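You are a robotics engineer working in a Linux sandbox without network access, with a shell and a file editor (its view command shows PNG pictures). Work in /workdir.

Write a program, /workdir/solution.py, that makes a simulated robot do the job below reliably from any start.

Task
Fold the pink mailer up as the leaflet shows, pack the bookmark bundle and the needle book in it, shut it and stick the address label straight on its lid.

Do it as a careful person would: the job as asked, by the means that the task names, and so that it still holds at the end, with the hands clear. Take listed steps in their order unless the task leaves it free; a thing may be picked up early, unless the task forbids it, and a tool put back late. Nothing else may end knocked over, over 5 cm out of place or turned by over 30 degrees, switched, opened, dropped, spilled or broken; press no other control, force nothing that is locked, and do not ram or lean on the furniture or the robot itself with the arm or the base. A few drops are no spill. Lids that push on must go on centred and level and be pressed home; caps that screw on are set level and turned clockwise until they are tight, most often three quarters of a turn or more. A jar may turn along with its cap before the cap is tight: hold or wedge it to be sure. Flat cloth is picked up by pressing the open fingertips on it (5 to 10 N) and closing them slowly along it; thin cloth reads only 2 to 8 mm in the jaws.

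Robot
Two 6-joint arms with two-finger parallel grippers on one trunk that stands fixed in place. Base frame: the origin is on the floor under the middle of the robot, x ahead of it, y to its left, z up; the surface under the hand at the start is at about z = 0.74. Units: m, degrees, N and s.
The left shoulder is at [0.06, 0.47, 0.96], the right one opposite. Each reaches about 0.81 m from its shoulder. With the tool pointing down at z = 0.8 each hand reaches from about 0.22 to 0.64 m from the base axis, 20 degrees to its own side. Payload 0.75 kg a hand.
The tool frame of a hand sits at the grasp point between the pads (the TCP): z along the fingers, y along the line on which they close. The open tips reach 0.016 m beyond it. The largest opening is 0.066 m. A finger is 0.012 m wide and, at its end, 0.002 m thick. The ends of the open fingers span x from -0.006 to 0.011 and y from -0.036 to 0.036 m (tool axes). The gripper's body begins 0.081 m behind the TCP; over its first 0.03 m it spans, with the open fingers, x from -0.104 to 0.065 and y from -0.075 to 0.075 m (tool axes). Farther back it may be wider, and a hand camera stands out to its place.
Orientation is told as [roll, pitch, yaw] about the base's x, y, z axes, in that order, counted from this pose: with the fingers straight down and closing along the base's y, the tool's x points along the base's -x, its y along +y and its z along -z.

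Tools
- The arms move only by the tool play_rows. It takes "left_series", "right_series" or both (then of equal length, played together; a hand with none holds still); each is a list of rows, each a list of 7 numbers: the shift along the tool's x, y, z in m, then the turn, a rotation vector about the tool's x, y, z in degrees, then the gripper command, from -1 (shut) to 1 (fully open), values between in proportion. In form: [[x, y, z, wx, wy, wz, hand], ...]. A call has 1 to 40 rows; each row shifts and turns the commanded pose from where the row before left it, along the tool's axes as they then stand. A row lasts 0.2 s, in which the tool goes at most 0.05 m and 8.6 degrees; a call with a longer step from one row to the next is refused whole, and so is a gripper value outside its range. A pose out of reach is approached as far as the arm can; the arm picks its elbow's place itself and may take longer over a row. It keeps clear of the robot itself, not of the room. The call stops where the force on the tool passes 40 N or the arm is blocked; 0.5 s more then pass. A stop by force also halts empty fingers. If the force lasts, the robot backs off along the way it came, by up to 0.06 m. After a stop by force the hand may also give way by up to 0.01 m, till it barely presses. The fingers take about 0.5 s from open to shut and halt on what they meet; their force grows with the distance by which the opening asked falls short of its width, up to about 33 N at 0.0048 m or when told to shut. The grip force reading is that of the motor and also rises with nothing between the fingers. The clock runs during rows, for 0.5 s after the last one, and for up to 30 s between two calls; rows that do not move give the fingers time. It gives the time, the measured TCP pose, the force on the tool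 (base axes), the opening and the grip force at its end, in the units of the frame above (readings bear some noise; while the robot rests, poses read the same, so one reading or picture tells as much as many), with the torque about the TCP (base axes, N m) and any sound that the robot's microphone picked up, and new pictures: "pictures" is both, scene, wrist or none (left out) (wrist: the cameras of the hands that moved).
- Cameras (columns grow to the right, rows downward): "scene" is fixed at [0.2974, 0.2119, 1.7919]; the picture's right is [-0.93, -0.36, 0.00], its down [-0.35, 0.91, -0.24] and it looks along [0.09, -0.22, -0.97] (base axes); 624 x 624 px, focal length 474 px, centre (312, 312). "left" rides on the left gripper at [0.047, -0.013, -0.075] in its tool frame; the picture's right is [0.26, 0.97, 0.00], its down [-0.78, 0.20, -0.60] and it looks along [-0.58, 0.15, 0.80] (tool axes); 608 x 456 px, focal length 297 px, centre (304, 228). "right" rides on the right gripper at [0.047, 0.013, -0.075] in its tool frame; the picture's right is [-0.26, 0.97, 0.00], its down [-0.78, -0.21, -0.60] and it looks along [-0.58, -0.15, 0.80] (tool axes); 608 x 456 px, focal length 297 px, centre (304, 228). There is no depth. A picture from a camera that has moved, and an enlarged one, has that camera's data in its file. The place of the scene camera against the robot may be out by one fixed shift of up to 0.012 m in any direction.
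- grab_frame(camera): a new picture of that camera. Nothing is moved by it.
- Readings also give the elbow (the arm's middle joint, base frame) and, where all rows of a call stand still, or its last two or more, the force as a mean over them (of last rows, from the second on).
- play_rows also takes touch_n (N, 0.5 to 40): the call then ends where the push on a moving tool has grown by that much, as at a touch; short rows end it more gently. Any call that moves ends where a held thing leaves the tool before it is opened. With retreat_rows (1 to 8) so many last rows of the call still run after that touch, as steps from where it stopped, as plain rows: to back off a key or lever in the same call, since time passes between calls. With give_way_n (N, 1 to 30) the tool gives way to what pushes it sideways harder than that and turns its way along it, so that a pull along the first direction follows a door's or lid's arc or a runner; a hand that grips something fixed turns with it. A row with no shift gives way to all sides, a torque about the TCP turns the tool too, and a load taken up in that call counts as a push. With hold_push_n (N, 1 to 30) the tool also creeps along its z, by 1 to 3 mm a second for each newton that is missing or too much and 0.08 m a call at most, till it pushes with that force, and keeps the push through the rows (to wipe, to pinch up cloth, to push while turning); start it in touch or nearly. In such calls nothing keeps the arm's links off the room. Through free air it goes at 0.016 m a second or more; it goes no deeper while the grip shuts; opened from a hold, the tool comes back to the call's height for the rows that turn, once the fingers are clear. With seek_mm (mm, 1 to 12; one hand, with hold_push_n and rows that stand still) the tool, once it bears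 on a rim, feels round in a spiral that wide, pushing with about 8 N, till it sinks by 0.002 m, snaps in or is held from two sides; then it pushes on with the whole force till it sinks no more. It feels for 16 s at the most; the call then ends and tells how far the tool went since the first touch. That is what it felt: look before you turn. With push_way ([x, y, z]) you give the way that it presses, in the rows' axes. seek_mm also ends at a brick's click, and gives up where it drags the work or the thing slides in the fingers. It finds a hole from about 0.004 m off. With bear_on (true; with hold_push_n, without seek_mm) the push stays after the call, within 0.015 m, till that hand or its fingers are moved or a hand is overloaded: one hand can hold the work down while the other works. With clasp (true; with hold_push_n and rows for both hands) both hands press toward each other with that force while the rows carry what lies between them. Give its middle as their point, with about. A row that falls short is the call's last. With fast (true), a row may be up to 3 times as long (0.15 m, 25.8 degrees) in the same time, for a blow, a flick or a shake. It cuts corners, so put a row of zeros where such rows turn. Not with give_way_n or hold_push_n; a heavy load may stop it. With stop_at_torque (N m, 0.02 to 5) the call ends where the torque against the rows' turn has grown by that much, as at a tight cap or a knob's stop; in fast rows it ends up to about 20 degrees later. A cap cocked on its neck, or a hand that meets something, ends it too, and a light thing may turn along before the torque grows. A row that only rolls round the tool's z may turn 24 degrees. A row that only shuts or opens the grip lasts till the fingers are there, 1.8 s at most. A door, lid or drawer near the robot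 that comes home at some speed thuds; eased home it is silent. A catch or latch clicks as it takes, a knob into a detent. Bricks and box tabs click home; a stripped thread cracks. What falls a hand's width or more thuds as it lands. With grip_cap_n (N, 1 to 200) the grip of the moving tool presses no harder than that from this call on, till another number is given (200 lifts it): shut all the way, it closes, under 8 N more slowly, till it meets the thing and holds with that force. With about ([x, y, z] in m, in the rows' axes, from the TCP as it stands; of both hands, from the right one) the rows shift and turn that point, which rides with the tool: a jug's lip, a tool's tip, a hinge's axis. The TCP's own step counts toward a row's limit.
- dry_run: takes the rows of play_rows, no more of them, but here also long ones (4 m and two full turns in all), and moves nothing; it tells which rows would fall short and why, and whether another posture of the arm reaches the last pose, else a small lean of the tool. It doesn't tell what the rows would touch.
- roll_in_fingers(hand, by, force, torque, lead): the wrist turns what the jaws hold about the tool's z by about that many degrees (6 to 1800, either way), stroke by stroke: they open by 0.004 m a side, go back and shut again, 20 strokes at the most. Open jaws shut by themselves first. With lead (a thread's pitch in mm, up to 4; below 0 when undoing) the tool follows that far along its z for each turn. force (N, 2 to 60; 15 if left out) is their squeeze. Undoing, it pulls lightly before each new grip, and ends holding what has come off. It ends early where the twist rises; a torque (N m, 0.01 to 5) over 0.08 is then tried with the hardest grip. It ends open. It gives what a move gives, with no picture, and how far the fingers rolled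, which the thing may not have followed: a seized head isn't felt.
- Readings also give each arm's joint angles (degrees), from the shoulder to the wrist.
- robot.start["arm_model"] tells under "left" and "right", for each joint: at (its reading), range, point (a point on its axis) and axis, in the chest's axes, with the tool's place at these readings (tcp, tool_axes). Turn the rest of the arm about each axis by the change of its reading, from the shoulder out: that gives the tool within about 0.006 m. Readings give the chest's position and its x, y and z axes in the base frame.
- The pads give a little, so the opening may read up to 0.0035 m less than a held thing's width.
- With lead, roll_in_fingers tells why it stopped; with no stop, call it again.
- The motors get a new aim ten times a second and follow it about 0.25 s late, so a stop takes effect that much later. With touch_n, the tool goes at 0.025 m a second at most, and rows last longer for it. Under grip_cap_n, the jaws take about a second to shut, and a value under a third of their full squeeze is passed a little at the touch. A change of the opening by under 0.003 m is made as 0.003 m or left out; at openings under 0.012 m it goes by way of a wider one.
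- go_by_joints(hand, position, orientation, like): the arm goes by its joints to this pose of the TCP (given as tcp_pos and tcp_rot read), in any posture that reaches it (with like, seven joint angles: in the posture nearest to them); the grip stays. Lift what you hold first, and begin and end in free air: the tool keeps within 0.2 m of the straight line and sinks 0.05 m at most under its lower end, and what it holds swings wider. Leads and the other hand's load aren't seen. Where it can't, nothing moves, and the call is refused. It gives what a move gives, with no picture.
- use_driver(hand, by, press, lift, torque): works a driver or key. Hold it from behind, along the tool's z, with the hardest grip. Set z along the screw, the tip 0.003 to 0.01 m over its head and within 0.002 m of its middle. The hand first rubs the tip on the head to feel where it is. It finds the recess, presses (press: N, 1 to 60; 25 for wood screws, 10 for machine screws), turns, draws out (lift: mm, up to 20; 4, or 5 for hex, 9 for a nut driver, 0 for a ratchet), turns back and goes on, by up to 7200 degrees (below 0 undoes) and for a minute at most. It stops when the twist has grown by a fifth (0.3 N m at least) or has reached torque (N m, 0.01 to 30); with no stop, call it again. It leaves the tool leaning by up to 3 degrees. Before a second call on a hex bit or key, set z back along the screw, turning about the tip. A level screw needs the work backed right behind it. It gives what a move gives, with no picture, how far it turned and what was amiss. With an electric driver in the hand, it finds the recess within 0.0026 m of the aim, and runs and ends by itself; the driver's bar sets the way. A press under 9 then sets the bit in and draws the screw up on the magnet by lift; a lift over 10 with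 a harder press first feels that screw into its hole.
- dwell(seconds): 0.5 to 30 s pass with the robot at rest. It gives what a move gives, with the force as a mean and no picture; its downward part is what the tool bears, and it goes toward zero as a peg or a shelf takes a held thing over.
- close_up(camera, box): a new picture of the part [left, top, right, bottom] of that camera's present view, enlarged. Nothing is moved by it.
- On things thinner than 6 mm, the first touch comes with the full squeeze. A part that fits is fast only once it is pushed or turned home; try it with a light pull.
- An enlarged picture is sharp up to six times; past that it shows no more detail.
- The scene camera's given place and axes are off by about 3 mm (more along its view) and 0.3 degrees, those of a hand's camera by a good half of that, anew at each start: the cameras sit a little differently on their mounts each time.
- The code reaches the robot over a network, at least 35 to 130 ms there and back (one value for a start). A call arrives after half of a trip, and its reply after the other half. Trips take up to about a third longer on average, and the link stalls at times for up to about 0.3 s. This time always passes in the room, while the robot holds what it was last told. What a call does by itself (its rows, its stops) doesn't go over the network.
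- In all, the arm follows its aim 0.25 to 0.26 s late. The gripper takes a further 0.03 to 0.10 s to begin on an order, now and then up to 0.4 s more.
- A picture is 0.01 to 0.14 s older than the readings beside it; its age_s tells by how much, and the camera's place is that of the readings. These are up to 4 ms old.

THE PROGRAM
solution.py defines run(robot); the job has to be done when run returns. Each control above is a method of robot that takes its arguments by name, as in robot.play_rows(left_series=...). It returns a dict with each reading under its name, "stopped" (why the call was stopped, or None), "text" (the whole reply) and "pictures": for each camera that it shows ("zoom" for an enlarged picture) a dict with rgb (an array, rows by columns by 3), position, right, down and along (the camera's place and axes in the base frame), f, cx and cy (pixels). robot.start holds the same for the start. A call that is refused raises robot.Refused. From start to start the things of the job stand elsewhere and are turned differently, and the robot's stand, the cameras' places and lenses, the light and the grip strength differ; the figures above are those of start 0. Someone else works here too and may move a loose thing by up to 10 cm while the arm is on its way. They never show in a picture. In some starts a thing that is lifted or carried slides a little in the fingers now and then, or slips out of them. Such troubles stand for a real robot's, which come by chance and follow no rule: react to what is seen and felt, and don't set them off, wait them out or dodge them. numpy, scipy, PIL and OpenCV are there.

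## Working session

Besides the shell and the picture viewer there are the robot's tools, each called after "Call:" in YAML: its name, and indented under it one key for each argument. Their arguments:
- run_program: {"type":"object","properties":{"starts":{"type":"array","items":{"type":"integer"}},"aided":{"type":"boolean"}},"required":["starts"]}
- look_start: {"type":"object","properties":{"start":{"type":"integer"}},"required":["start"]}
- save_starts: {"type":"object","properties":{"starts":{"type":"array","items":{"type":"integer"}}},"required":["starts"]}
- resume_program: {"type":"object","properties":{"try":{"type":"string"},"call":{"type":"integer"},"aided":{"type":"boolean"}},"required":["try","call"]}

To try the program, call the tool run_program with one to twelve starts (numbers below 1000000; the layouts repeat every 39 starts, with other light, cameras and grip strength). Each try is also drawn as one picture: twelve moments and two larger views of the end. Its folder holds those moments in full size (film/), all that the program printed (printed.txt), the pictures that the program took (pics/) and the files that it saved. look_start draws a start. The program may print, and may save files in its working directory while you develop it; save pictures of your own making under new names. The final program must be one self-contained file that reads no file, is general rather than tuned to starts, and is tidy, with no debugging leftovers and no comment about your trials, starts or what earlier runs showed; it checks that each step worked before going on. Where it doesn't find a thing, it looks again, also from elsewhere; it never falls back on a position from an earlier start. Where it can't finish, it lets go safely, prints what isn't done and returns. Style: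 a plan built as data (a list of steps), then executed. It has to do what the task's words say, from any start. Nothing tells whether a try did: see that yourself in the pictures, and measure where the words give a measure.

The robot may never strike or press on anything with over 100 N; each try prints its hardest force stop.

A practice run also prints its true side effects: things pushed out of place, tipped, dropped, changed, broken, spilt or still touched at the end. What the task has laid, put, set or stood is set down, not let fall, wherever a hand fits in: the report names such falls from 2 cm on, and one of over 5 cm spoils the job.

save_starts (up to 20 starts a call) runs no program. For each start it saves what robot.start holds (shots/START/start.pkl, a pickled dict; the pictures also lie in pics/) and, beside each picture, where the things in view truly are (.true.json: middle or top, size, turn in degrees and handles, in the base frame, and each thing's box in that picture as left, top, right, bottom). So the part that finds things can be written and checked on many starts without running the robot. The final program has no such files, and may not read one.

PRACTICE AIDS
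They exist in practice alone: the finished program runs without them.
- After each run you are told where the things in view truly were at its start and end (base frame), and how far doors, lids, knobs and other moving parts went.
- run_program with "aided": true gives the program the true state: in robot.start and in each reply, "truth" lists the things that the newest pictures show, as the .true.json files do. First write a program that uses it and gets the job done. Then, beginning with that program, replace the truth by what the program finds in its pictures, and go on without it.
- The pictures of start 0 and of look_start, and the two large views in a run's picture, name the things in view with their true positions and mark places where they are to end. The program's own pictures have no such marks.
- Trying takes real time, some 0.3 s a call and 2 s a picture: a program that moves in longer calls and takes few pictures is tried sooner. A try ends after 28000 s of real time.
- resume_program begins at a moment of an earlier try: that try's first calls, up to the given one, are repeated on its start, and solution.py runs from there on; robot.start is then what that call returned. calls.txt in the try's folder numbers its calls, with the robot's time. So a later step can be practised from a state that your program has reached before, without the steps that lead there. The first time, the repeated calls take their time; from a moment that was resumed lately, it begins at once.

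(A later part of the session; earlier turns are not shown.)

View /workdir/tmp/m0.png

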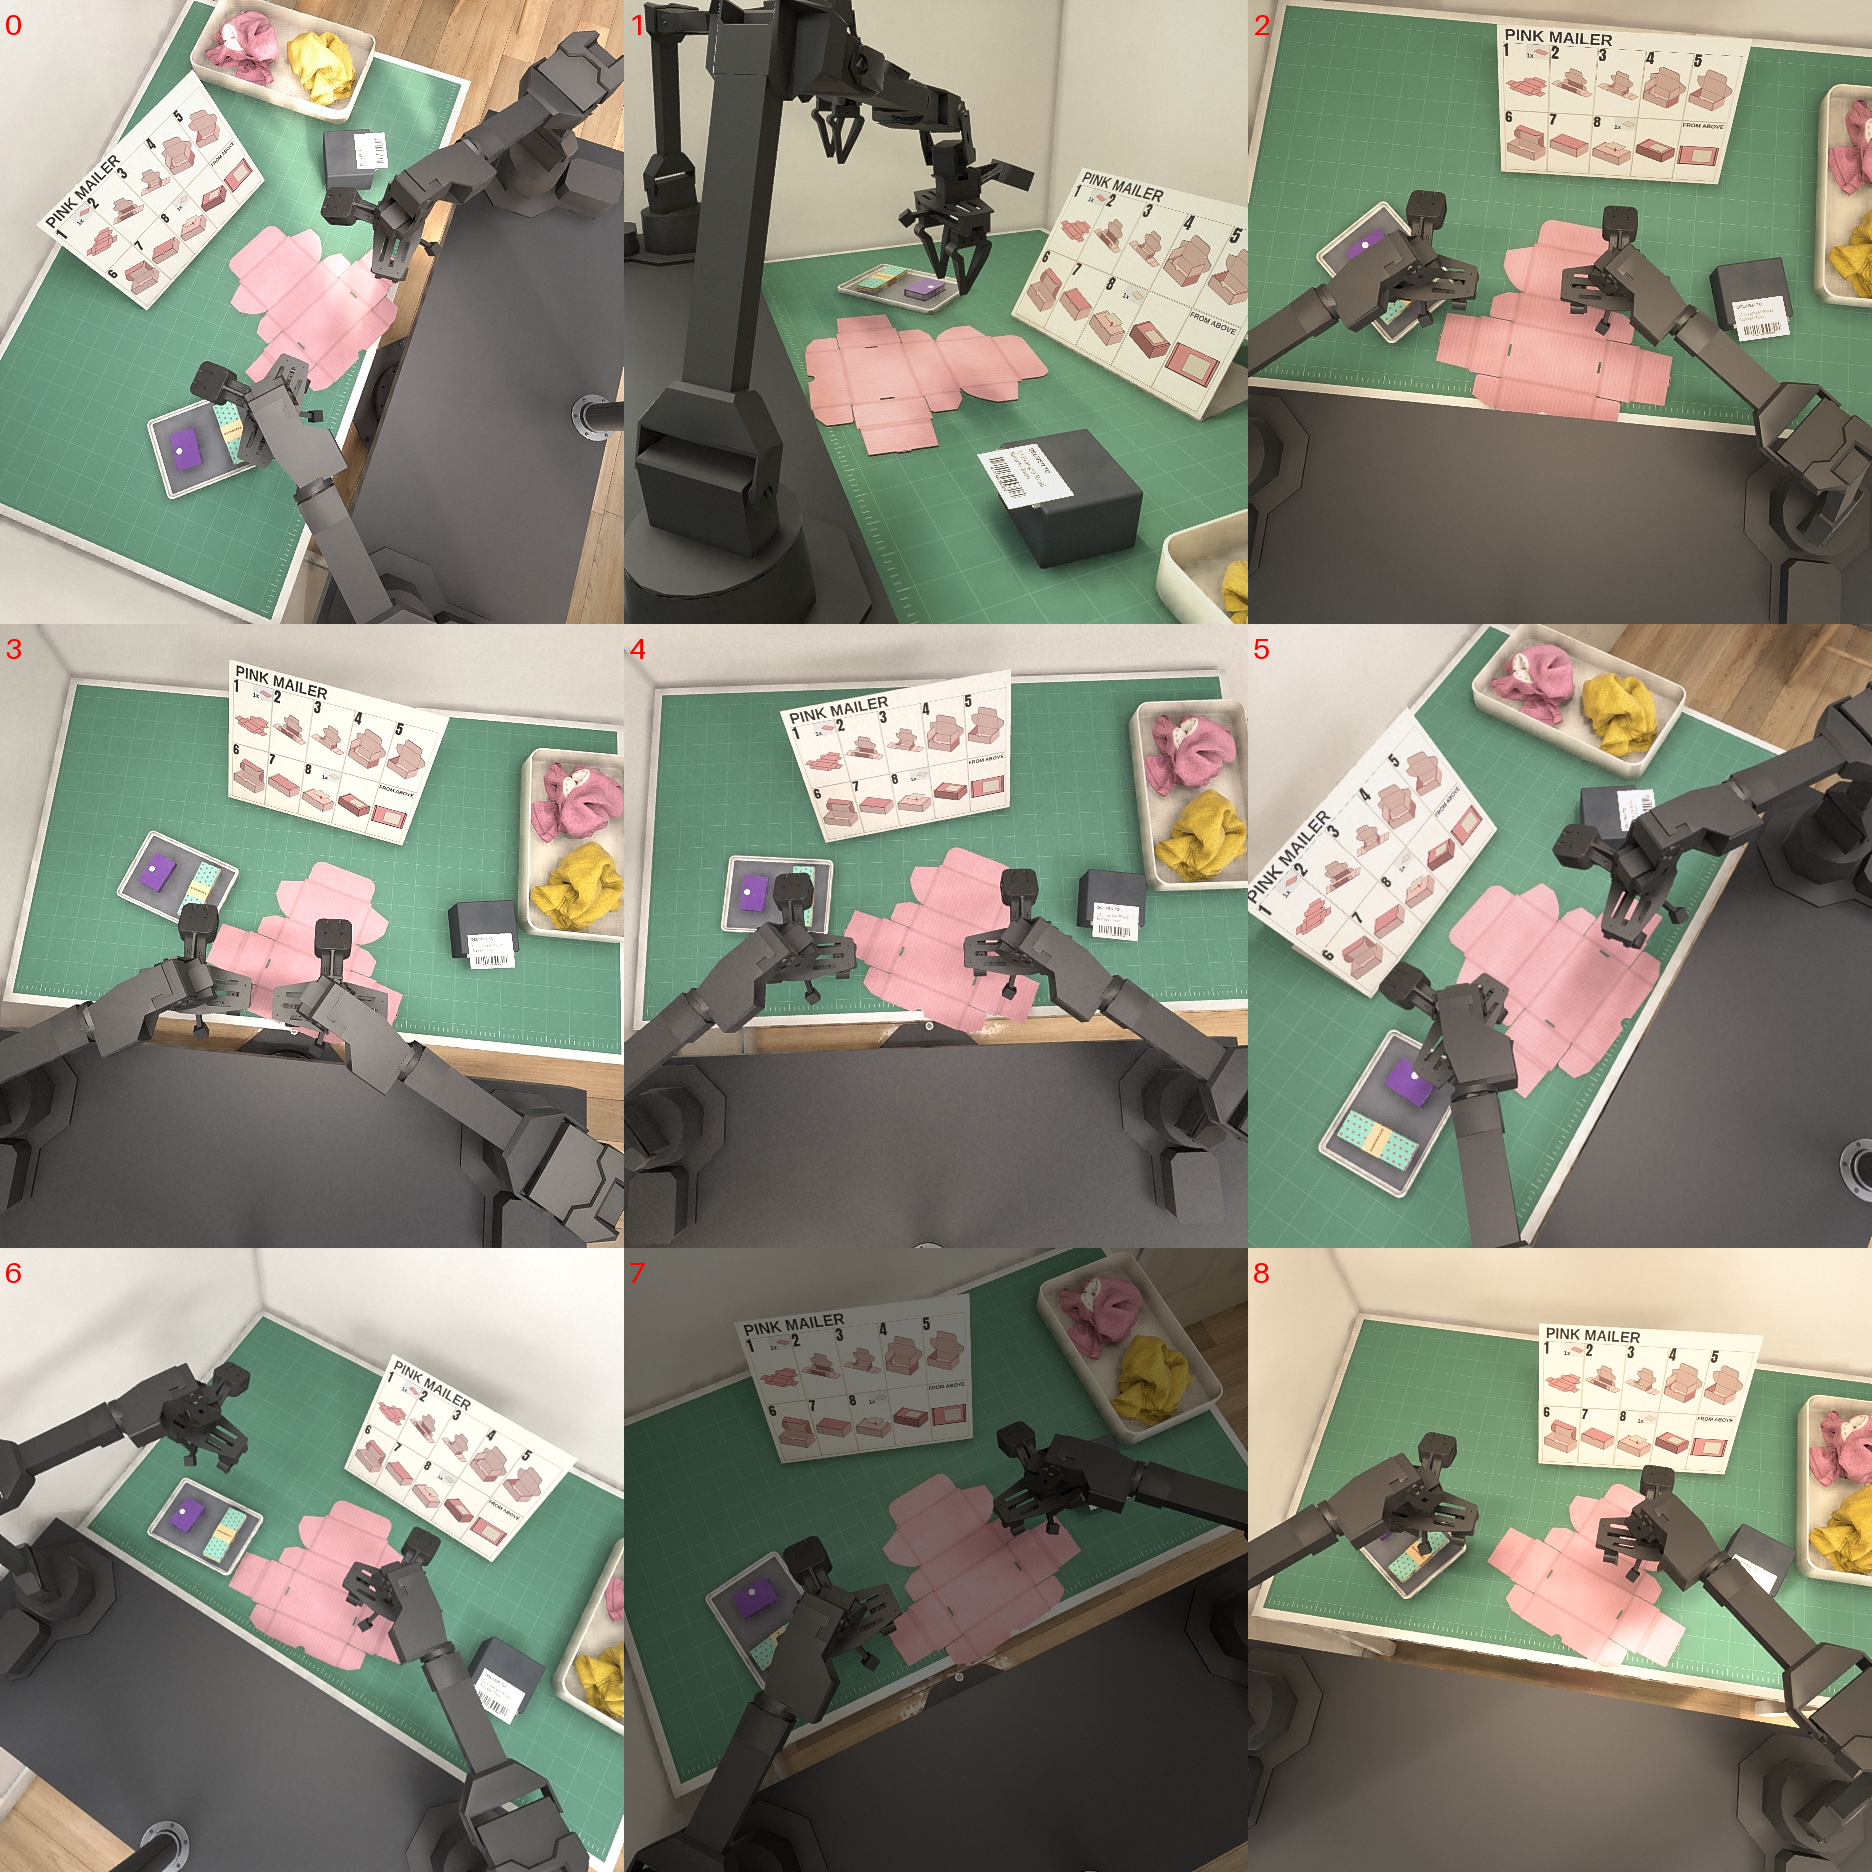

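```bash
cd /workdir; python3 -c "
from PIL import Image, ImageDraw
M=Image.new('RGB',(312*6,312*5))
for i in range(30):
    im=Image.open(f'shots/{9+i}/pics/000_scene.png').resize((312,312),Image.LANCZOS); ImageDraw.Draw(im).text((5,5),str(9+i),fill=(255,0,0),font_size=20)
    M.paste(im,((i%6)*312,(i//6)*312))
M.save('tmp/mall.png')
import json
for i in range(39):
    j=json.load(open(f'shots/{i}/pics/000_scene.json')); l=json.load(open(f'shots/{i}/pics/000_left.json'))
    import pickle
    s=pickle.load(open(f'shots/{i}/start.pkl','rb'))
    print(i,j['position'],j['along'],j['f'],l['f'],s['left_tcp_pos'],s['right_tcp_pos'],s['chest position'],s['arm_model']['left']['point'][1])
"
cat > solution.py <<'E'
import numpy as np
from PIL import Image
def run(robot):
    print(robot.start.get('truth'))
    print([a for a in dir(robot) if not a.startswith('_')])
    for n,b in [('a',[250,10,380,140]),('b',[370,30,500,160]),('c',[250,90,380,200]),('d',[360,90,490,200])]:
        r=robot.close_up(camera='scene',box=b)
        print(r['text'])
        Image.fromarray(r['pictures']['zoom']['rgb']).save(f'z_{n}.png')
E
```

```text
0 [0.2974, 0.2119, 1.7919] [0.0851, -0.2211, -0.9715] 473.9 296.8 [0.3572, 0.2162, 1.0533] [0.2763, -0.0828, 1.0744] [-0.0002, 0.0001, 0.9601] [0.06, 0.47, 0.0]
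1 [0.0781, -0.8554, 1.2416] [0.3397, 0.8473, -0.4082] 645.5 296.8 [0.3181, 0.1535, 1.0622] [0.3867, -0.1528, 0.9497] [-0.0, 0.0002, 0.96] [0.06, 0.47, 0.0]
2 [0.0853, -0.0594, 2.1244] [0.2026, 0.0195, -0.9791] 755.9 296.8 [0.3183, 0.1524, 1.0654] [0.3355, -0.1074, 1.0192] [-0.0001, -0.0, 0.9599] [0.06, 0.47, 0.0]
3 [0.2505, -0.0624, 1.7846] [0.1759, 0.0173, -0.9843] 478.0 296.8 [0.2742, 0.0902, 1.0544] [0.273, -0.0925, 1.0646] [0.0002, 0.0, 0.9599] [0.06, 0.47, 0.0]
4 [0.2171, -0.0373, 1.8252] [0.1687, -0.0055, -0.9857] 506.9 296.8 [0.3183, 0.154, 1.043] [0.319, -0.1518, 1.034] [-0.0001, 0.0002, 0.96] [0.06, 0.47, 0.0]
5 [0.2139, 0.2228, 1.7573] [0.1782, -0.3053, -0.9354] 570.8 296.8 [0.384, 0.1624, 0.9702] [0.2729, -0.094, 1.0576] [0.0002, 0.0, 0.9601] [0.06, 0.47, 0.0]
6 [0.114, -0.1118, 1.8227] [0.2628, 0.1672, -0.9503] 485.9 296.8 [0.3936, 0.2774, 1.0738] [0.3316, -0.1181, 1.0257] [-0.0, -0.0, 0.9601] [0.06, 0.47, 0.0]
7 [0.1842, 0.0877, 1.8016] [0.2285, -0.1073, -0.9676] 530.5 296.8 [0.3125, 0.1655, 1.0683] [0.3802, -0.1704, 0.9721] [0.0, 0.0003, 0.96] [0.06, 0.47, 0.0]
8 [0.1068, -0.0583, 1.7723] [0.312, 0.0464, -0.949] 506.9 296.8 [0.374, 0.1855, 1.0061] [0.39, -0.1466, 0.9727] [-0.0001, -0.0, 0.9599] [0.06, 0.47, 0.0]
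9 [0.1181, -0.0314, 2.1386] [0.2033, 0.0181, -0.979] 759.7 296.8 [0.3253, 0.1372, 0.9946] [0.3367, -0.1043, 1.0145] [-0.0, -0.0002, 0.96] [0.06, 0.47, 0.0]
10 [0.1222, -0.7122, 1.3901] [0.3257, 0.7359, -0.5937] 722.5 296.8 [0.4179, 0.3695, 1.0229] [0.2832, -0.0548, 1.0746] [-0.0, -0.0, 0.9601] [0.06, 0.47, 0.0]
11 [-0.2083, 0.3829, 1.5726] [0.5757, -0.3584, -0.7349] 724.1 296.8 [0.352, 0.2241, 1.0561] [0.3354, -0.107, 0.9797] [0.0001, 0.0001, 0.9601] [0.06, 0.47, 0.0]
12 [0.2158, 0.0715, 1.8203] [0.1985, -0.0291, -0.9797] 413.1 296.8 [0.3123, 0.1649, 1.0532] [0.3877, -0.1522, 0.9505] [-0.0002, -0.0002, 0.96] [0.06, 0.47, 0.0]
13 [0.2871, 0.3618, 1.7178] [0.1118, -0.3547, -0.9283] 546.5 296.8 [0.4406, 0.2678, 0.9839] [0.2831, -0.0544, 1.0523] [-0.0, 0.0001, 0.9601] [0.06, 0.47, 0.0]
14 [0.0133, 0.0016, 2.0893] [0.3072, 0.0129, -0.9516] 776.7 296.8 [0.3223, 0.143, 1.0293] [0.276, -0.0849, 1.0737] [0.0, 0.0002, 0.96] [0.06, 0.47, 0.0]
15 [-0.963, -1.0434, 2.2028] [0.6265, 0.4841, -0.6108] 857.2 296.8 [0.3147, 0.1607, 1.0554] [0.2811, -0.0624, 0.9495] [-0.0001, 0.0001, 0.9598] [0.06, 0.47, 0.0]
16 [0.2708, -0.135, 1.7967] [0.1761, 0.1647, -0.9705] 606.8 296.8 [0.366, 0.1989, 0.979] [0.3814, -0.1658, 0.9874] [0.0, -0.0002, 0.9601] [0.06, 0.47, 0.0]
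17 [-0.0051, -0.1654, 2.1293] [0.3001, 0.1962, -0.9335] 837.7 296.8 [0.3681, 0.2642, 1.0131] [0.3421, -0.0844, 0.984] [-0.0001, 0.0, 0.9599] [0.06, 0.47, 0.0]
18 [0.1777, 0.2072, 1.8157] [0.1889, -0.228, -0.9552] 503.4 296.8 [0.4076, 0.236, 1.0213] [0.2722, -0.0963, 1.07] [0.0, 0.0001, 0.9599] [0.06, 0.47, 0.0]
19 [0.0529, 0.2599, 1.7683] [0.2164, -0.2141, -0.9525] 524.6 296.8 [0.4281, 0.4209, 1.0379] [0.2883, -0.0076, 1.0417] [-0.0, -0.0001, 0.96] [0.06, 0.47, 0.0]
20 [0.1821, 0.3119, 1.7732] [0.1636, -0.2107, -0.9638] 509.5 296.8 [0.359, 0.2957, 0.9834] [0.3457, -0.0655, 0.9934] [-0.0001, 0.0001, 0.9601] [0.06, 0.47, 0.0]
21 [-0.0557, 0.1141, 2.0978] [0.2953, -0.1087, -0.9492] 677.3 296.8 [0.3191, 0.1524, 1.0595] [0.2694, -0.1039, 1.0597] [0.0002, -0.0, 0.9601] [0.06, 0.47, 0.0]
22 [0.1587, 0.3965, 1.7745] [0.1044, -0.2715, -0.9568] 468.9 296.8 [0.3313, 0.3323, 1.0395] [0.285, 0.0387, 0.948] [0.0001, 0.0001, 0.9599] [0.06, 0.47, 0.0]
23 [-0.0219, 0.0057, 2.1455] [0.2734, -0.0395, -0.9611] 680.4 296.8 [0.3067, 0.1765, 1.077] [0.3369, -0.1022, 0.9818] [-0.0001, -0.0002, 0.9599] [0.06, 0.47, 0.0]
24 [0.3581, -0.7191, 1.3607] [0.0689, 0.8242, -0.5622] 607.6 296.8 [0.4718, 0.35, 0.9924] [0.2843, -0.0456, 0.9495] [-0.0001, 0.0001, 0.9601] [0.06, 0.47, 0.0]
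25 [0.1121, 0.0256, 1.8139] [0.1944, -0.0171, -0.9808] 495.6 296.8 [0.3944, 0.3035, 0.9765] [0.2845, -0.043, 1.0704] [-0.0001, 0.0, 0.9599] [0.06, 0.47, 0.0]
26 [0.3352, -0.7895, 1.4046] [0.054, 0.8016, -0.5955] 563.0 296.8 [0.3833, 0.2187, 0.9944] [0.3373, -0.1026, 1.0278] [0.0, -0.0001, 0.9601] [0.06, 0.47, 0.0]
27 [0.0598, -0.1284, 2.13] [0.2345, 0.1913, -0.9531] 735.2 296.8 [0.3737, 0.2665, 1.0217] [0.3489, -0.049, 1.0196] [-0.0001, -0.0001, 0.96] [0.06, 0.47, 0.0]
28 [-0.0177, 0.246, 1.8088] [0.3004, -0.1835, -0.936] 551.0 296.8 [0.3477, 0.2858, 1.0491] [0.2854, -0.0426, 1.0585] [0.0001, 0.0001, 0.9601] [0.06, 0.47, 0.0]
29 [0.1668, 0.0052, 1.8075] [0.1755, 0.0446, -0.9835] 550.8 296.8 [0.3131, 0.3392, 1.0284] [0.287, -0.0263, 1.0213] [-0.0, 0.0001, 0.9599] [0.06, 0.47, 0.0]
30 [0.1099, 0.213, 1.7717] [0.2573, -0.1337, -0.957] 572.6 296.8 [0.4376, 0.404, 1.076] [0.2872, 0.0136, 0.9484] [-0.0001, -0.0001, 0.96] [0.06, 0.47, 0.0]
31 [0.0303, 0.1751, 2.1381] [0.2987, -0.0473, -0.9532] 686.1 296.8 [0.4262, 0.2761, 0.991] [0.281, -0.0625, 1.0531] [0.0002, -0.0, 0.9601] [0.06, 0.47, 0.0]
32 [0.2422, 0.4117, 1.8064] [0.0926, -0.2815, -0.9551] 460.5 296.8 [0.4072, 0.3628, 0.9841] [0.2874, -0.0057, 0.9824] [-0.0, 0.0, 0.96] [0.06, 0.47, 0.0]
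33 [0.1792, 0.2777, 1.7854] [0.0744, -0.2333, -0.9695] 476.5 296.8 [0.3303, 0.2565, 1.0706] [0.2876, -0.0095, 0.9487] [-0.0001, 0.0001, 0.9602] [0.06, 0.47, 0.0]
34 [0.1441, 0.0906, 1.8297] [0.215, 0.0275, -0.9762] 562.2 296.8 [0.382, 0.4138, 1.0634] [0.287, 0.0097, 0.9483] [0.0001, 0.0, 0.9601] [0.06, 0.47, 0.0]
35 [0.1528, 0.0917, 1.8383] [0.2079, -0.0309, -0.9777] 615.6 296.8 [0.4233, 0.406, 0.9773] [0.2877, -0.0004, 1.0073] [0.0001, -0.0001, 0.9601] [0.06, 0.47, 0.0]
36 [-0.0021, -0.3339, 2.027] [0.2319, 0.3186, -0.9191] 770.7 296.8 [0.3725, 0.3725, 1.043] [0.2874, -0.0113, 0.9496] [-0.0, -0.0001, 0.96] [0.06, 0.47, 0.0]
37 [0.1657, 0.2564, 1.7592] [0.2031, -0.2203, -0.9541] 547.6 296.8 [0.3411, 0.2409, 1.0209] [0.3376, -0.1015, 1.0127] [-0.0001, -0.0001, 0.9598] [0.06, 0.47, 0.0]
38 [0.0771, 0.1457, 1.7955] [0.3026, -0.0876, -0.9491] 466.2 296.8 [0.3857, 0.3682, 0.999] [0.2868, -0.0298, 1.0164] [-0.0, -0.0001, 0.96] [0.06, 0.47, 0.0]
```

View /workdir/tmp/mall.png

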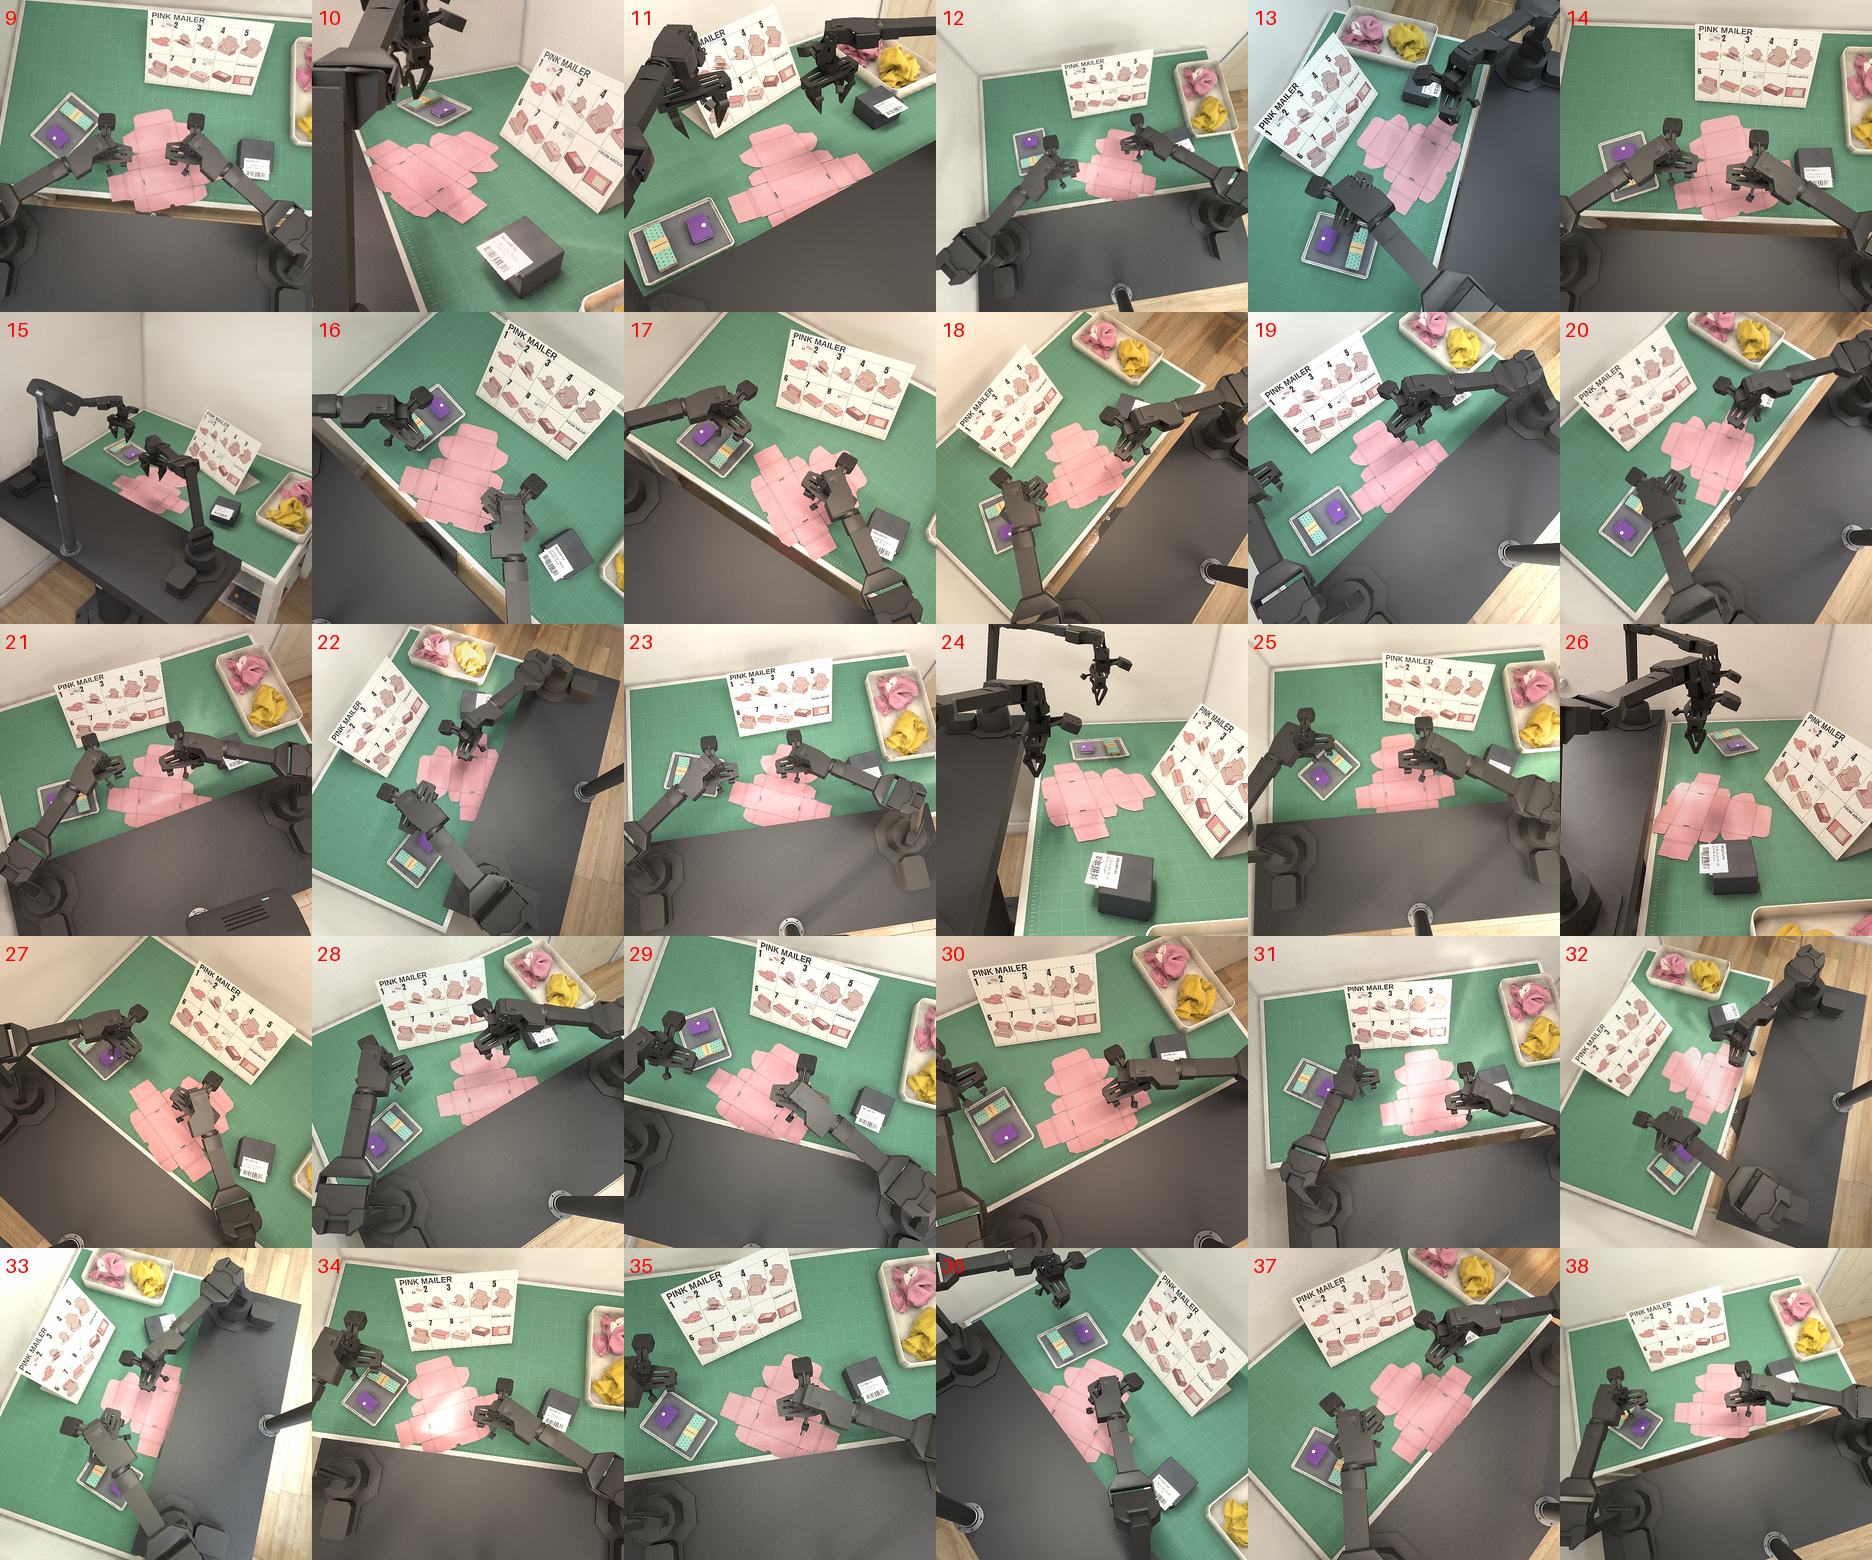

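Call:
run_program:
  starts: [2]
  aided: true

```text
start 2: the program ran to its end; ended at 1 s after 4 calls; force stops 0; side effects: none; picture: runs/003_start2/film.png
truly, at the start (base frame, m): pink mailer middle [0.287, -0.028, 0.741], turned -96.0 degrees; bookmark bundle middle [0.384, 0.261, 0.753], turned 139.0 degrees; pink mailer inside top [0.291, -0.028, 0.743], turned -96.0 degrees; needle book middle [0.455, 0.338, 0.753], turned 133.0 degrees; address label middle [0.384, -0.386, 0.815], turned -76.0 degrees; pink mailer right back ear middle [0.355, -0.145, 0.741], turned to 0.0 degrees (shut 90.0, open 0.0); pink mailer right outer wall middle [0.275, -0.148, 0.741], turned to -0.0 degrees (shut 90.0, open 0.0); pink mailer back wall middle [0.368, -0.036, 0.741], turned to -0.0 degrees (shut 90.0, open 0.0); pink mailer right wall top middle [0.272, -0.18, 0.741], turned to -0.0 degrees (shut 90.0, open 0.0); pink mailer right lid wing middle [0.437, -0.144, 0.741], turned to 0.0 degrees (shut 90.0, open 0.0); pink mailer right inner wall middle [0.268, -0.212, 0.741], turned to -0.0 degrees (shut 90.0, open 0.0); pink mailer lid middle [0.447, -0.044, 0.741], turned to -0.0 degrees (shut 90.0, open 0.0); pink mailer right front ear middle [0.197, -0.129, 0.741], turned to -0.0 degrees (shut 90.0, open 0.0); pink mailer front wall middle [0.207, -0.02, 0.741], turned to 0.0 degrees (shut 90.0, open 0.0); pink mailer left inner wall middle [0.305, 0.157, 0.741], turned to -0.0 degrees (shut 90.0, open 0.0); pink mailer left wall top middle [0.302, 0.125, 0.741], turned to -0.0 degrees (shut 90.0, open 0.0)
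truly, at the end (base frame, m): pink mailer middle [0.287, -0.028, 0.741], turned -96.0 degrees; bookmark bundle middle [0.384, 0.261, 0.753], turned 139.0 degrees; pink mailer inside top [0.291, -0.028, 0.743], turned -96.0 degrees; needle book middle [0.455, 0.338, 0.753], turned 133.0 degrees; address label middle [0.384, -0.386, 0.815], turned -76.0 degrees; pink mailer right back ear middle [0.355, -0.145, 0.741], turned to 0.0 degrees (shut 90.0, open 0.0); pink mailer right outer wall middle [0.275, -0.148, 0.741], turned to -0.0 degrees (shut 90.0, open 0.0); pink mailer back wall middle [0.368, -0.036, 0.741], turned to -0.0 degrees (shut 90.0, open 0.0); pink mailer right wall top middle [0.272, -0.18, 0.741], turned to -0.0 degrees (shut 90.0, open 0.0); pink mailer right lid wing middle [0.437, -0.144, 0.741], turned to 0.0 degrees (shut 90.0, open 0.0); pink mailer right inner wall middle [0.268, -0.212, 0.741], turned to -0.0 degrees (shut 90.0, open 0.0); pink mailer lid middle [0.447, -0.044, 0.741], turned to -0.0 degrees (shut 90.0, open 0.0); pink mailer right front ear middle [0.197, -0.129, 0.741], turned to -0.0 degrees (shut 90.0, open 0.0); pink mailer front wall middle [0.207, -0.02, 0.741], turned to 0.0 degrees (shut 90.0, open 0.0); pink mailer left inner wall middle [0.305, 0.157, 0.741], turned to -0.0 degrees (shut 90.0, open 0.0); pink mailer left wall top middle [0.302, 0.125, 0.741], turned to -0.0 degrees (shut 90.0, open 0.0)
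truly, parts that move: pink mailer right back ear turns from 90 (shut) to 0 (open) degrees: 0 at the start, 0 to 0 on the way, 0 at the end; pink mailer right outer wall turns from 90 (shut) to 0 (open) degrees: -0 at the start, -0 to -0 on the way, -0 at the end; pink mailer back wall turns from 90 (shut) to 0 (open) degrees: -0 at the start, -0 to -0 on the way, -0 at the end; pink mailer right wall top turns from 90 (shut) to 0 (open) degrees: -0 at the start, -0 to -0 on the way, -0 at the end; pink mailer right lid wing turns from 90 (shut) to 0 (open) degrees: 0 at the start, 0 to 0 on the way, 0 at the end; pink mailer right inner wall turns from 90 (shut) to 0 (open) degrees: -0 at the start, -0 to -0 on the way, -0 at the end; pink mailer lid turns from 90 (shut) to 0 (open) degrees: -0 at the start, -0 to -0 on the way, -0 at the end; pink mailer right front ear turns from 90 (shut) to 0 (open) degrees: -0 at the start, -0 to -0 on the way, -0 at the end
.0, 'tilt': 0, 'foot_top_z': [0.815, 0.816]}, {'name': 'pink mailer right back ear', 'centre': [0.355, -0.145, 0.741], 'handles': [[0.35, -0.162, 0.741]], 'moves': 'turns', 'axis': [-1.0, 0.1, 0.0], 'pivot': [0.36, -0.123, 0.741], 'now': 0.0, 'shut_open': [90.0, 0.0]}, {'name': 'pink mailer right outer wall', 'centre': [0.275, -0.148, 0.741], 'moves': 'turns', 'axis': [-1.0, 0.1, 0.0], 'pivot': [0.278, -0.118, 0.741], 'now': -0.0, 'shut_open': [90.0, 0.0]}, {'name': 'pink mailer back wall', 'centre': [0.368, -0.036, 0.741], 'moves': 'turns', 'axis': [-0.1, -1.0, 0.0], 'pivot': [0.338, -0.033, 0.741], 'now': -0.0, 'shut_open': [90.0, 0.0]}, {'name': 'pink mailer right wall top', 'centre': [0.272, -0.18, 0.741], 'moves': 'turns', 'axis': [-1.0, 0.1, 0.0], 'pivot': [0.272, -0.177, 0.741], 'now': -0.0, 'shut_open':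 [90.0, 0.0]}, {'name': 'pink mailer right lid wing', 'centre': [0.437, -0.144, 0.741], 'handles': [[0.445, -0.166, 0.741]], 'moves': 'turns', 'axis': [-1.0, 0.1, 0.0], 'pivot': [0.437, -0.123, 0.741], 'now': 0.0, 'shut_open': [90.0, 0.0]}, {'name': 'pink mailer right inner wall', 'centre': [0.268, -0.212, 0.741], 'handles': [[0.266, -0.234, 0.741]], 'moves': 'turns', 'axis': [-1.0, 0.1, 0.0], 'pivot': [0.271, -0.184, 0.741], 'now': -0.0, 'shut_open': [90.0, 0.0]}, {'name': 'pink mailer lid', 'centre': [0.447, -0.044, 0.741], 'moves': 'turns', 'axis': [-0.1, -1.0, 0.0], 'pivot': [0.397, -0.039, 0.741], 'now': -0.0, 'shut_open': [90.0, 0.0]}, {'name': 'pink mailer right front ear', 'centre': [0.197, -0.129, 0.741], 'handles': [[0.199, -0.147, 0.741]], 'moves': 'turns', 'axis': [-1.0, 0.1, 0.0], 'pivot': [0.197, -0.107, 0.741], 'now': -0.0, 'shut_open': [90.0, 0.0]}, {'name': 'pink mailer front wall', 'centre': [0.207, -0.02, 0.741], 'moves': 'turns', 'axis': [0.1, 1.0, 0.0], 'pivot': [0.236, -0.023, 0.741], 'now': 0.0, 'shut_open': [90.0, 0.0]}, {'name': 'pink mailer left inner wall', 'centre': [0.305, 0.157, 0.741], 'handles': [[0.307, 0.178, 0.741]], 'moves': 'turns', 'axis': [1.0, -0.1, 0.0], 'pivot': [0.302, 0.128, 0.741], 'now': -0.0, 'shut_open': [90.0, 0.0]}, {'name': 'pink mailer left wall top', 'centre': [0.302, 0.125, 0.741], 'moves': 'turns', 'axis': [1.0, -0.1, 0.0], 'pivot': [0.302, 0.121, 0.741], 'now': -0.0, 'shut_open': [90.0, 0.0]}]
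['Refused', 'start']
4.80 times; it has an f, cx and cy of its own
4.80 times; it has an f, cx and cy of its own
4.80 times; it has an f, cx and cy of its own
4.80 times; it has an f, cx and cy of its own
```

```bash
cd /workdir; ls -R runs | head -60; cat runs/003_start2/calls.txt; python3 -c "
from PIL import Image
import glob
fs=sorted(glob.glob('runs/003_start2/**/z_*.png',recursive=True)); print(fs)
M=Image.new('RGB',(1248,1248))
for i,f in enumerate(fs): M.paste(Image.open(f),((i%2)*624,(i//2)*624))
M.save('tmp/leaf.png')"
```

```text
runs:
003_start2

runs/003_start2:
calls.txt
film
film.png
pics
printed.txt
solution.py
z_a.png
z_b.png
z_c.png
z_d.png

runs/003_start2/film:
00_0s.png
01_0s.png
02_0s.png
03_0s.png
04_0s.png
05_0s.png
06_1s.png
07_1s.png
08_1s.png
09_1s.png
10_1s.png
11_1s.png

runs/003_start2/pics:
000_left.json
000_left.png
000_right.json
000_right.png
000_scene.json
000_scene.png
001_zoom.json
001_zoom.png
002_zoom.json
002_zoom.png
003_zoom.json
003_zoom.png
004_zoom.json
004_zoom.png
1 0.1 s close_up
2 0.3 s close_up
3 0.6 s close_up
4 0.9 s close_up
['runs/003_start2/z_a.png', 'runs/003_start2/z_b.png', 'runs/003_start2/z_c.png', 'runs/003_start2/z_d.png']
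```

View /workdir/tmp/leaf.png

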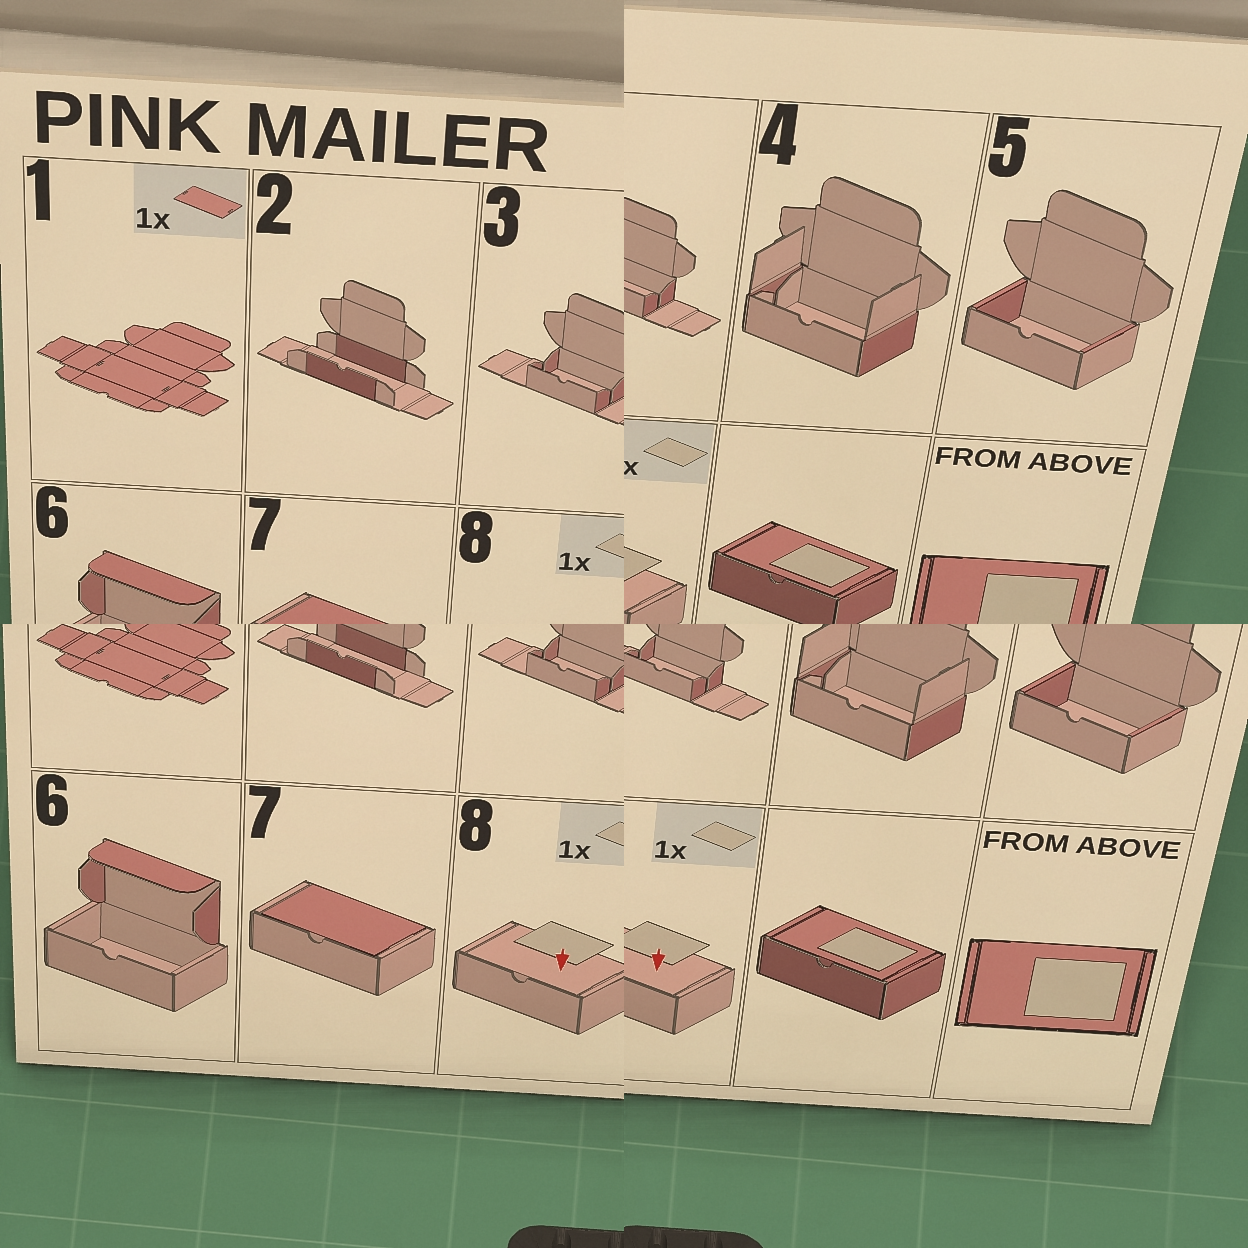

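```bash
cd /workdir; cat > tmp/geo.py <<'E'
import json,numpy as np,collections
D=collections.defaultdict(lambda:collections.defaultdict(list))
for i in range(39):
    t={}
    for c in ['scene','left','right']:
        for x in json.load(open(f'shots/{i}/pics/000_{c}.true.json'))['things']: t[x['name']]=x
    m=t['pink mailer']; a=np.radians(m['yaw']); R=np.array([[np.cos(a),-np.sin(a),0],[np.sin(a),np.cos(a),0],[0,0,1]]); c=np.array(m['centre']);c[2]=0.74
    for n,x in t.items():
        if n.startswith('pink'):
            for k in ['centre','pivot','top']:
                if k in x: D[n][k].append(R.T@(np.array(x[k])-c)*1000)
            if 'handles' in x: D[n]['h'].append(R.T@(np.array(x['handles'][0])-c)*1000)
            if 'axis' in x: D[n]['axis'].append(R.T@np.array(x['axis']))
        elif n=='label feeder': print(i,x,t['address label'])
for n in sorted(D):
    print(n,len(list(D[n].values())[0]),{k:np.round(np.mean(v,0),1).tolist() for k,v in D[n].items()})
E
python3 tmp/geo.py
```

```text
1 {'name': 'label feeder', 'centre': [0.41, -0.395, 0.777], 'size': [0.12, 0.118, 0.075], 'yaw': -95.0, 'tilt': 0, 'foot_top_z': [0.74, 0.815], 'box': [0, 85, 151, 239]} {'name': 'address label', 'centre': [0.363, -0.39, 0.815], 'size': [0.09, 0.07, 0.0], 'yaw': -95.0, 'tilt': 0, 'foot_top_z': [0.815, 0.816], 'box': [0, 90, 56, 171]}
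7 {'name': 'label feeder', 'centre': [0.46, -0.392, 0.777], 'size': [0.12, 0.118, 0.075], 'yaw': -97.0, 'tilt': 0, 'foot_top_z': [0.74, 0.815], 'box': [12, 162, 179, 288]} {'name': 'address label', 'centre': [0.412, -0.387, 0.815], 'size': [0.09, 0.07, 0.0], 'yaw': -97.0, 'tilt': 0, 'foot_top_z': [0.815, 0.816], 'box': [0, 156, 131, 238]}
34 {'name': 'label feeder', 'centre': [0.405, -0.237, 0.777], 'size': [0.12, 0.118, 0.075], 'yaw': -106.0, 'tilt': 0, 'foot_top_z': [0.74, 0.815], 'box': [30, 218, 201, 334]} {'name': 'address label', 'centre': [0.359, -0.224, 0.815], 'size': [0.09, 0.07, 0.0], 'yaw': -106.0, 'tilt': 0, 'foot_top_z': [0.815, 0.816], 'box': [23, 230, 147, 289]}
36 {'name': 'label feeder', 'centre': [0.36, -0.275, 0.777], 'size': [0.12, 0.118, 0.075], 'yaw': -83.0, 'tilt': 0, 'foot_top_z': [0.74, 0.815], 'box': [0, 148, 173, 271]} {'name': 'address label', 'centre': [0.313, -0.281, 0.815], 'size': [0.09, 0.07, 0.0], 'yaw': -83.0, 'tilt': 0, 'foot_top_z': [0.815, 0.816], 'box': [0, 151, 101, 246]}
pink mailer 39 {'centre': [0.0, 0.0, 1.0]}
pink mailer back wall 31 {'centre': [-0.1, 81.2, 1.0], 'pivot': [-0.1, 51.4, 1.0], 'axis': [1.0, -0.0, 0.0]}
pink mailer front wall 34 {'centre': [0.1, -80.7, 1.0], 'pivot': [0.1, -51.5, 1.0], 'axis': [-1.0, -0.0, 0.0]}
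pink mailer inside 39 {'top': [-0.1, 3.8, 3.0]}
pink mailer left back ear 20 {'centre': [-109.8, 79.6, 1.0], 'pivot': [-87.3, 81.6, 1.0], 'h': [-126.9, 75.8, 1.0], 'axis': [-0.0, 1.0, 0.0]}
pink mailer left front ear 18 {'centre': [-110.0, -79.7, 1.0], 'pivot': [-87.4, -81.9, 1.0], 'h': [-127.0, -75.9, 1.0], 'axis': [0.0, 1.0, 0.0]}
pink mailer left inner wall 27 {'centre': [-185.4, -0.1, 1.0], 'pivot': [-156.5, -0.1, 1.0], 'h': [-206.6, 0.0, 1.0], 'axis': [0.0, 1.0, 0.0]}
pink mailer left lid wing 11 {'centre': [-101.0, 160.4, 1.0], 'pivot': [-79.5, 158.7, 1.0], 'h': [-121.4, 170.7, 1.0], 'axis': [-0.0, 1.0, 0.0]}
pink mailer left outer wall 21 {'centre': [-120.6, 0.1, 1.0], 'pivot': [-90.8, -0.0, 1.0], 'axis': [0.0, 1.0, 0.0]}
pink mailer left wall top 23 {'centre': [-153.4, -0.1, 1.0], 'pivot': [-149.7, 0.0, 1.0], 'axis': [0.0, 1.0, 0.0]}
pink mailer lid 18 {'centre': [-0.1, 160.6, 1.0], 'pivot': [-0.2, 110.5, 1.0], 'axis': [1.0, -0.0, 0.0]}
pink mailer right back ear 34 {'centre': [110.0, 79.4, 1.0], 'pivot': [87.4, 81.8, 1.0], 'h': [126.9, 75.6, 1.0], 'axis': [-0.0, -1.0, 0.0]}
pink mailer right front ear 35 {'centre': [110.0, -79.6, 1.0], 'pivot': [87.3, -81.8, 1.0], 'h': [126.9, -75.8, 1.0], 'axis': [-0.0, -1.0, 0.0]}
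pink mailer right inner wall 32 {'centre': [185.3, -0.1, 1.0], 'pivot': [156.7, -0.1, 1.0], 'h': [206.8, -0.1, 1.0], 'axis': [-0.0, -1.0, 0.0]}
pink mailer right lid wing 23 {'centre': [100.9, 160.7, 1.0], 'pivot': [79.5, 158.9, 1.0], 'h': [121.5, 170.8, 1.0], 'axis': [-0.0, -1.0, 0.0]}
pink mailer right outer wall 39 {'centre': [120.4, -0.1, 1.0], 'pivot': [90.8, -0.1, 1.0], 'axis': [-0.0, -1.0, 0.0]}
pink mailer right wall top 37 {'centre': [153.4, -0.1, 1.0], 'pivot': [149.8, -0.0, 1.0], 'axis': [-0.0, -1.0, 0.0]}
pink mailer tuck flap 4 {'centre': [-0.7, 236.1, 1.0], 'pivot': [-0.7, 209.9, 1.0], 'h': [-1.1, 254.3, 1.0], 'axis': [1.0, 0.0, 0.0]}
```

Call:
look_start:
  start: 24

```text
time_s: 0.0
left_tcp_pos: [0.4718, 0.35, 0.9924]
left_tcp_rot: [0.3, 0.8, 0.0]
left_contact_force: [0.2, 0.1, 0.6]
left_ft_torque: [0.05, 0.01, 0.05]
left_opening: 0.0661
left_gripper_force: 0.1
left_joint angles: [16.3, 15.0, 0.0, 83.0, 0.0, 82.9, 16.2]
left_elbow: [0.1901, 0.4319, 1.234]
right_tcp_pos: [0.2843, -0.0456, 0.9495]
right_tcp_rot: [-0.7, 0.5, 0.3]
right_contact_force: [-0.1, 0.2, 0.5]
right_ft_torque: [0.04, -0.05, 0.02]
right_opening: 0.0661
right_gripper_force: 0.1
right_joint angles: [62.1, 26.6, 0.0, 73.4, 0.1, 80.9, 61.7]
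right_elbow: [0.1479, -0.3041, 1.202]
chest position: [-0.0001, 0.0001, 0.9601]
chest axes: [[1.0, 0.0004, 0.0], [-0.0004, 1.0, 0.0], [0.0, 0.0, 1.0]]
pictures: runs/004_start24/pics/000_scene.png, runs/004_start24/pics/000_right.png, runs/004_start24/pics/000_left.png
```

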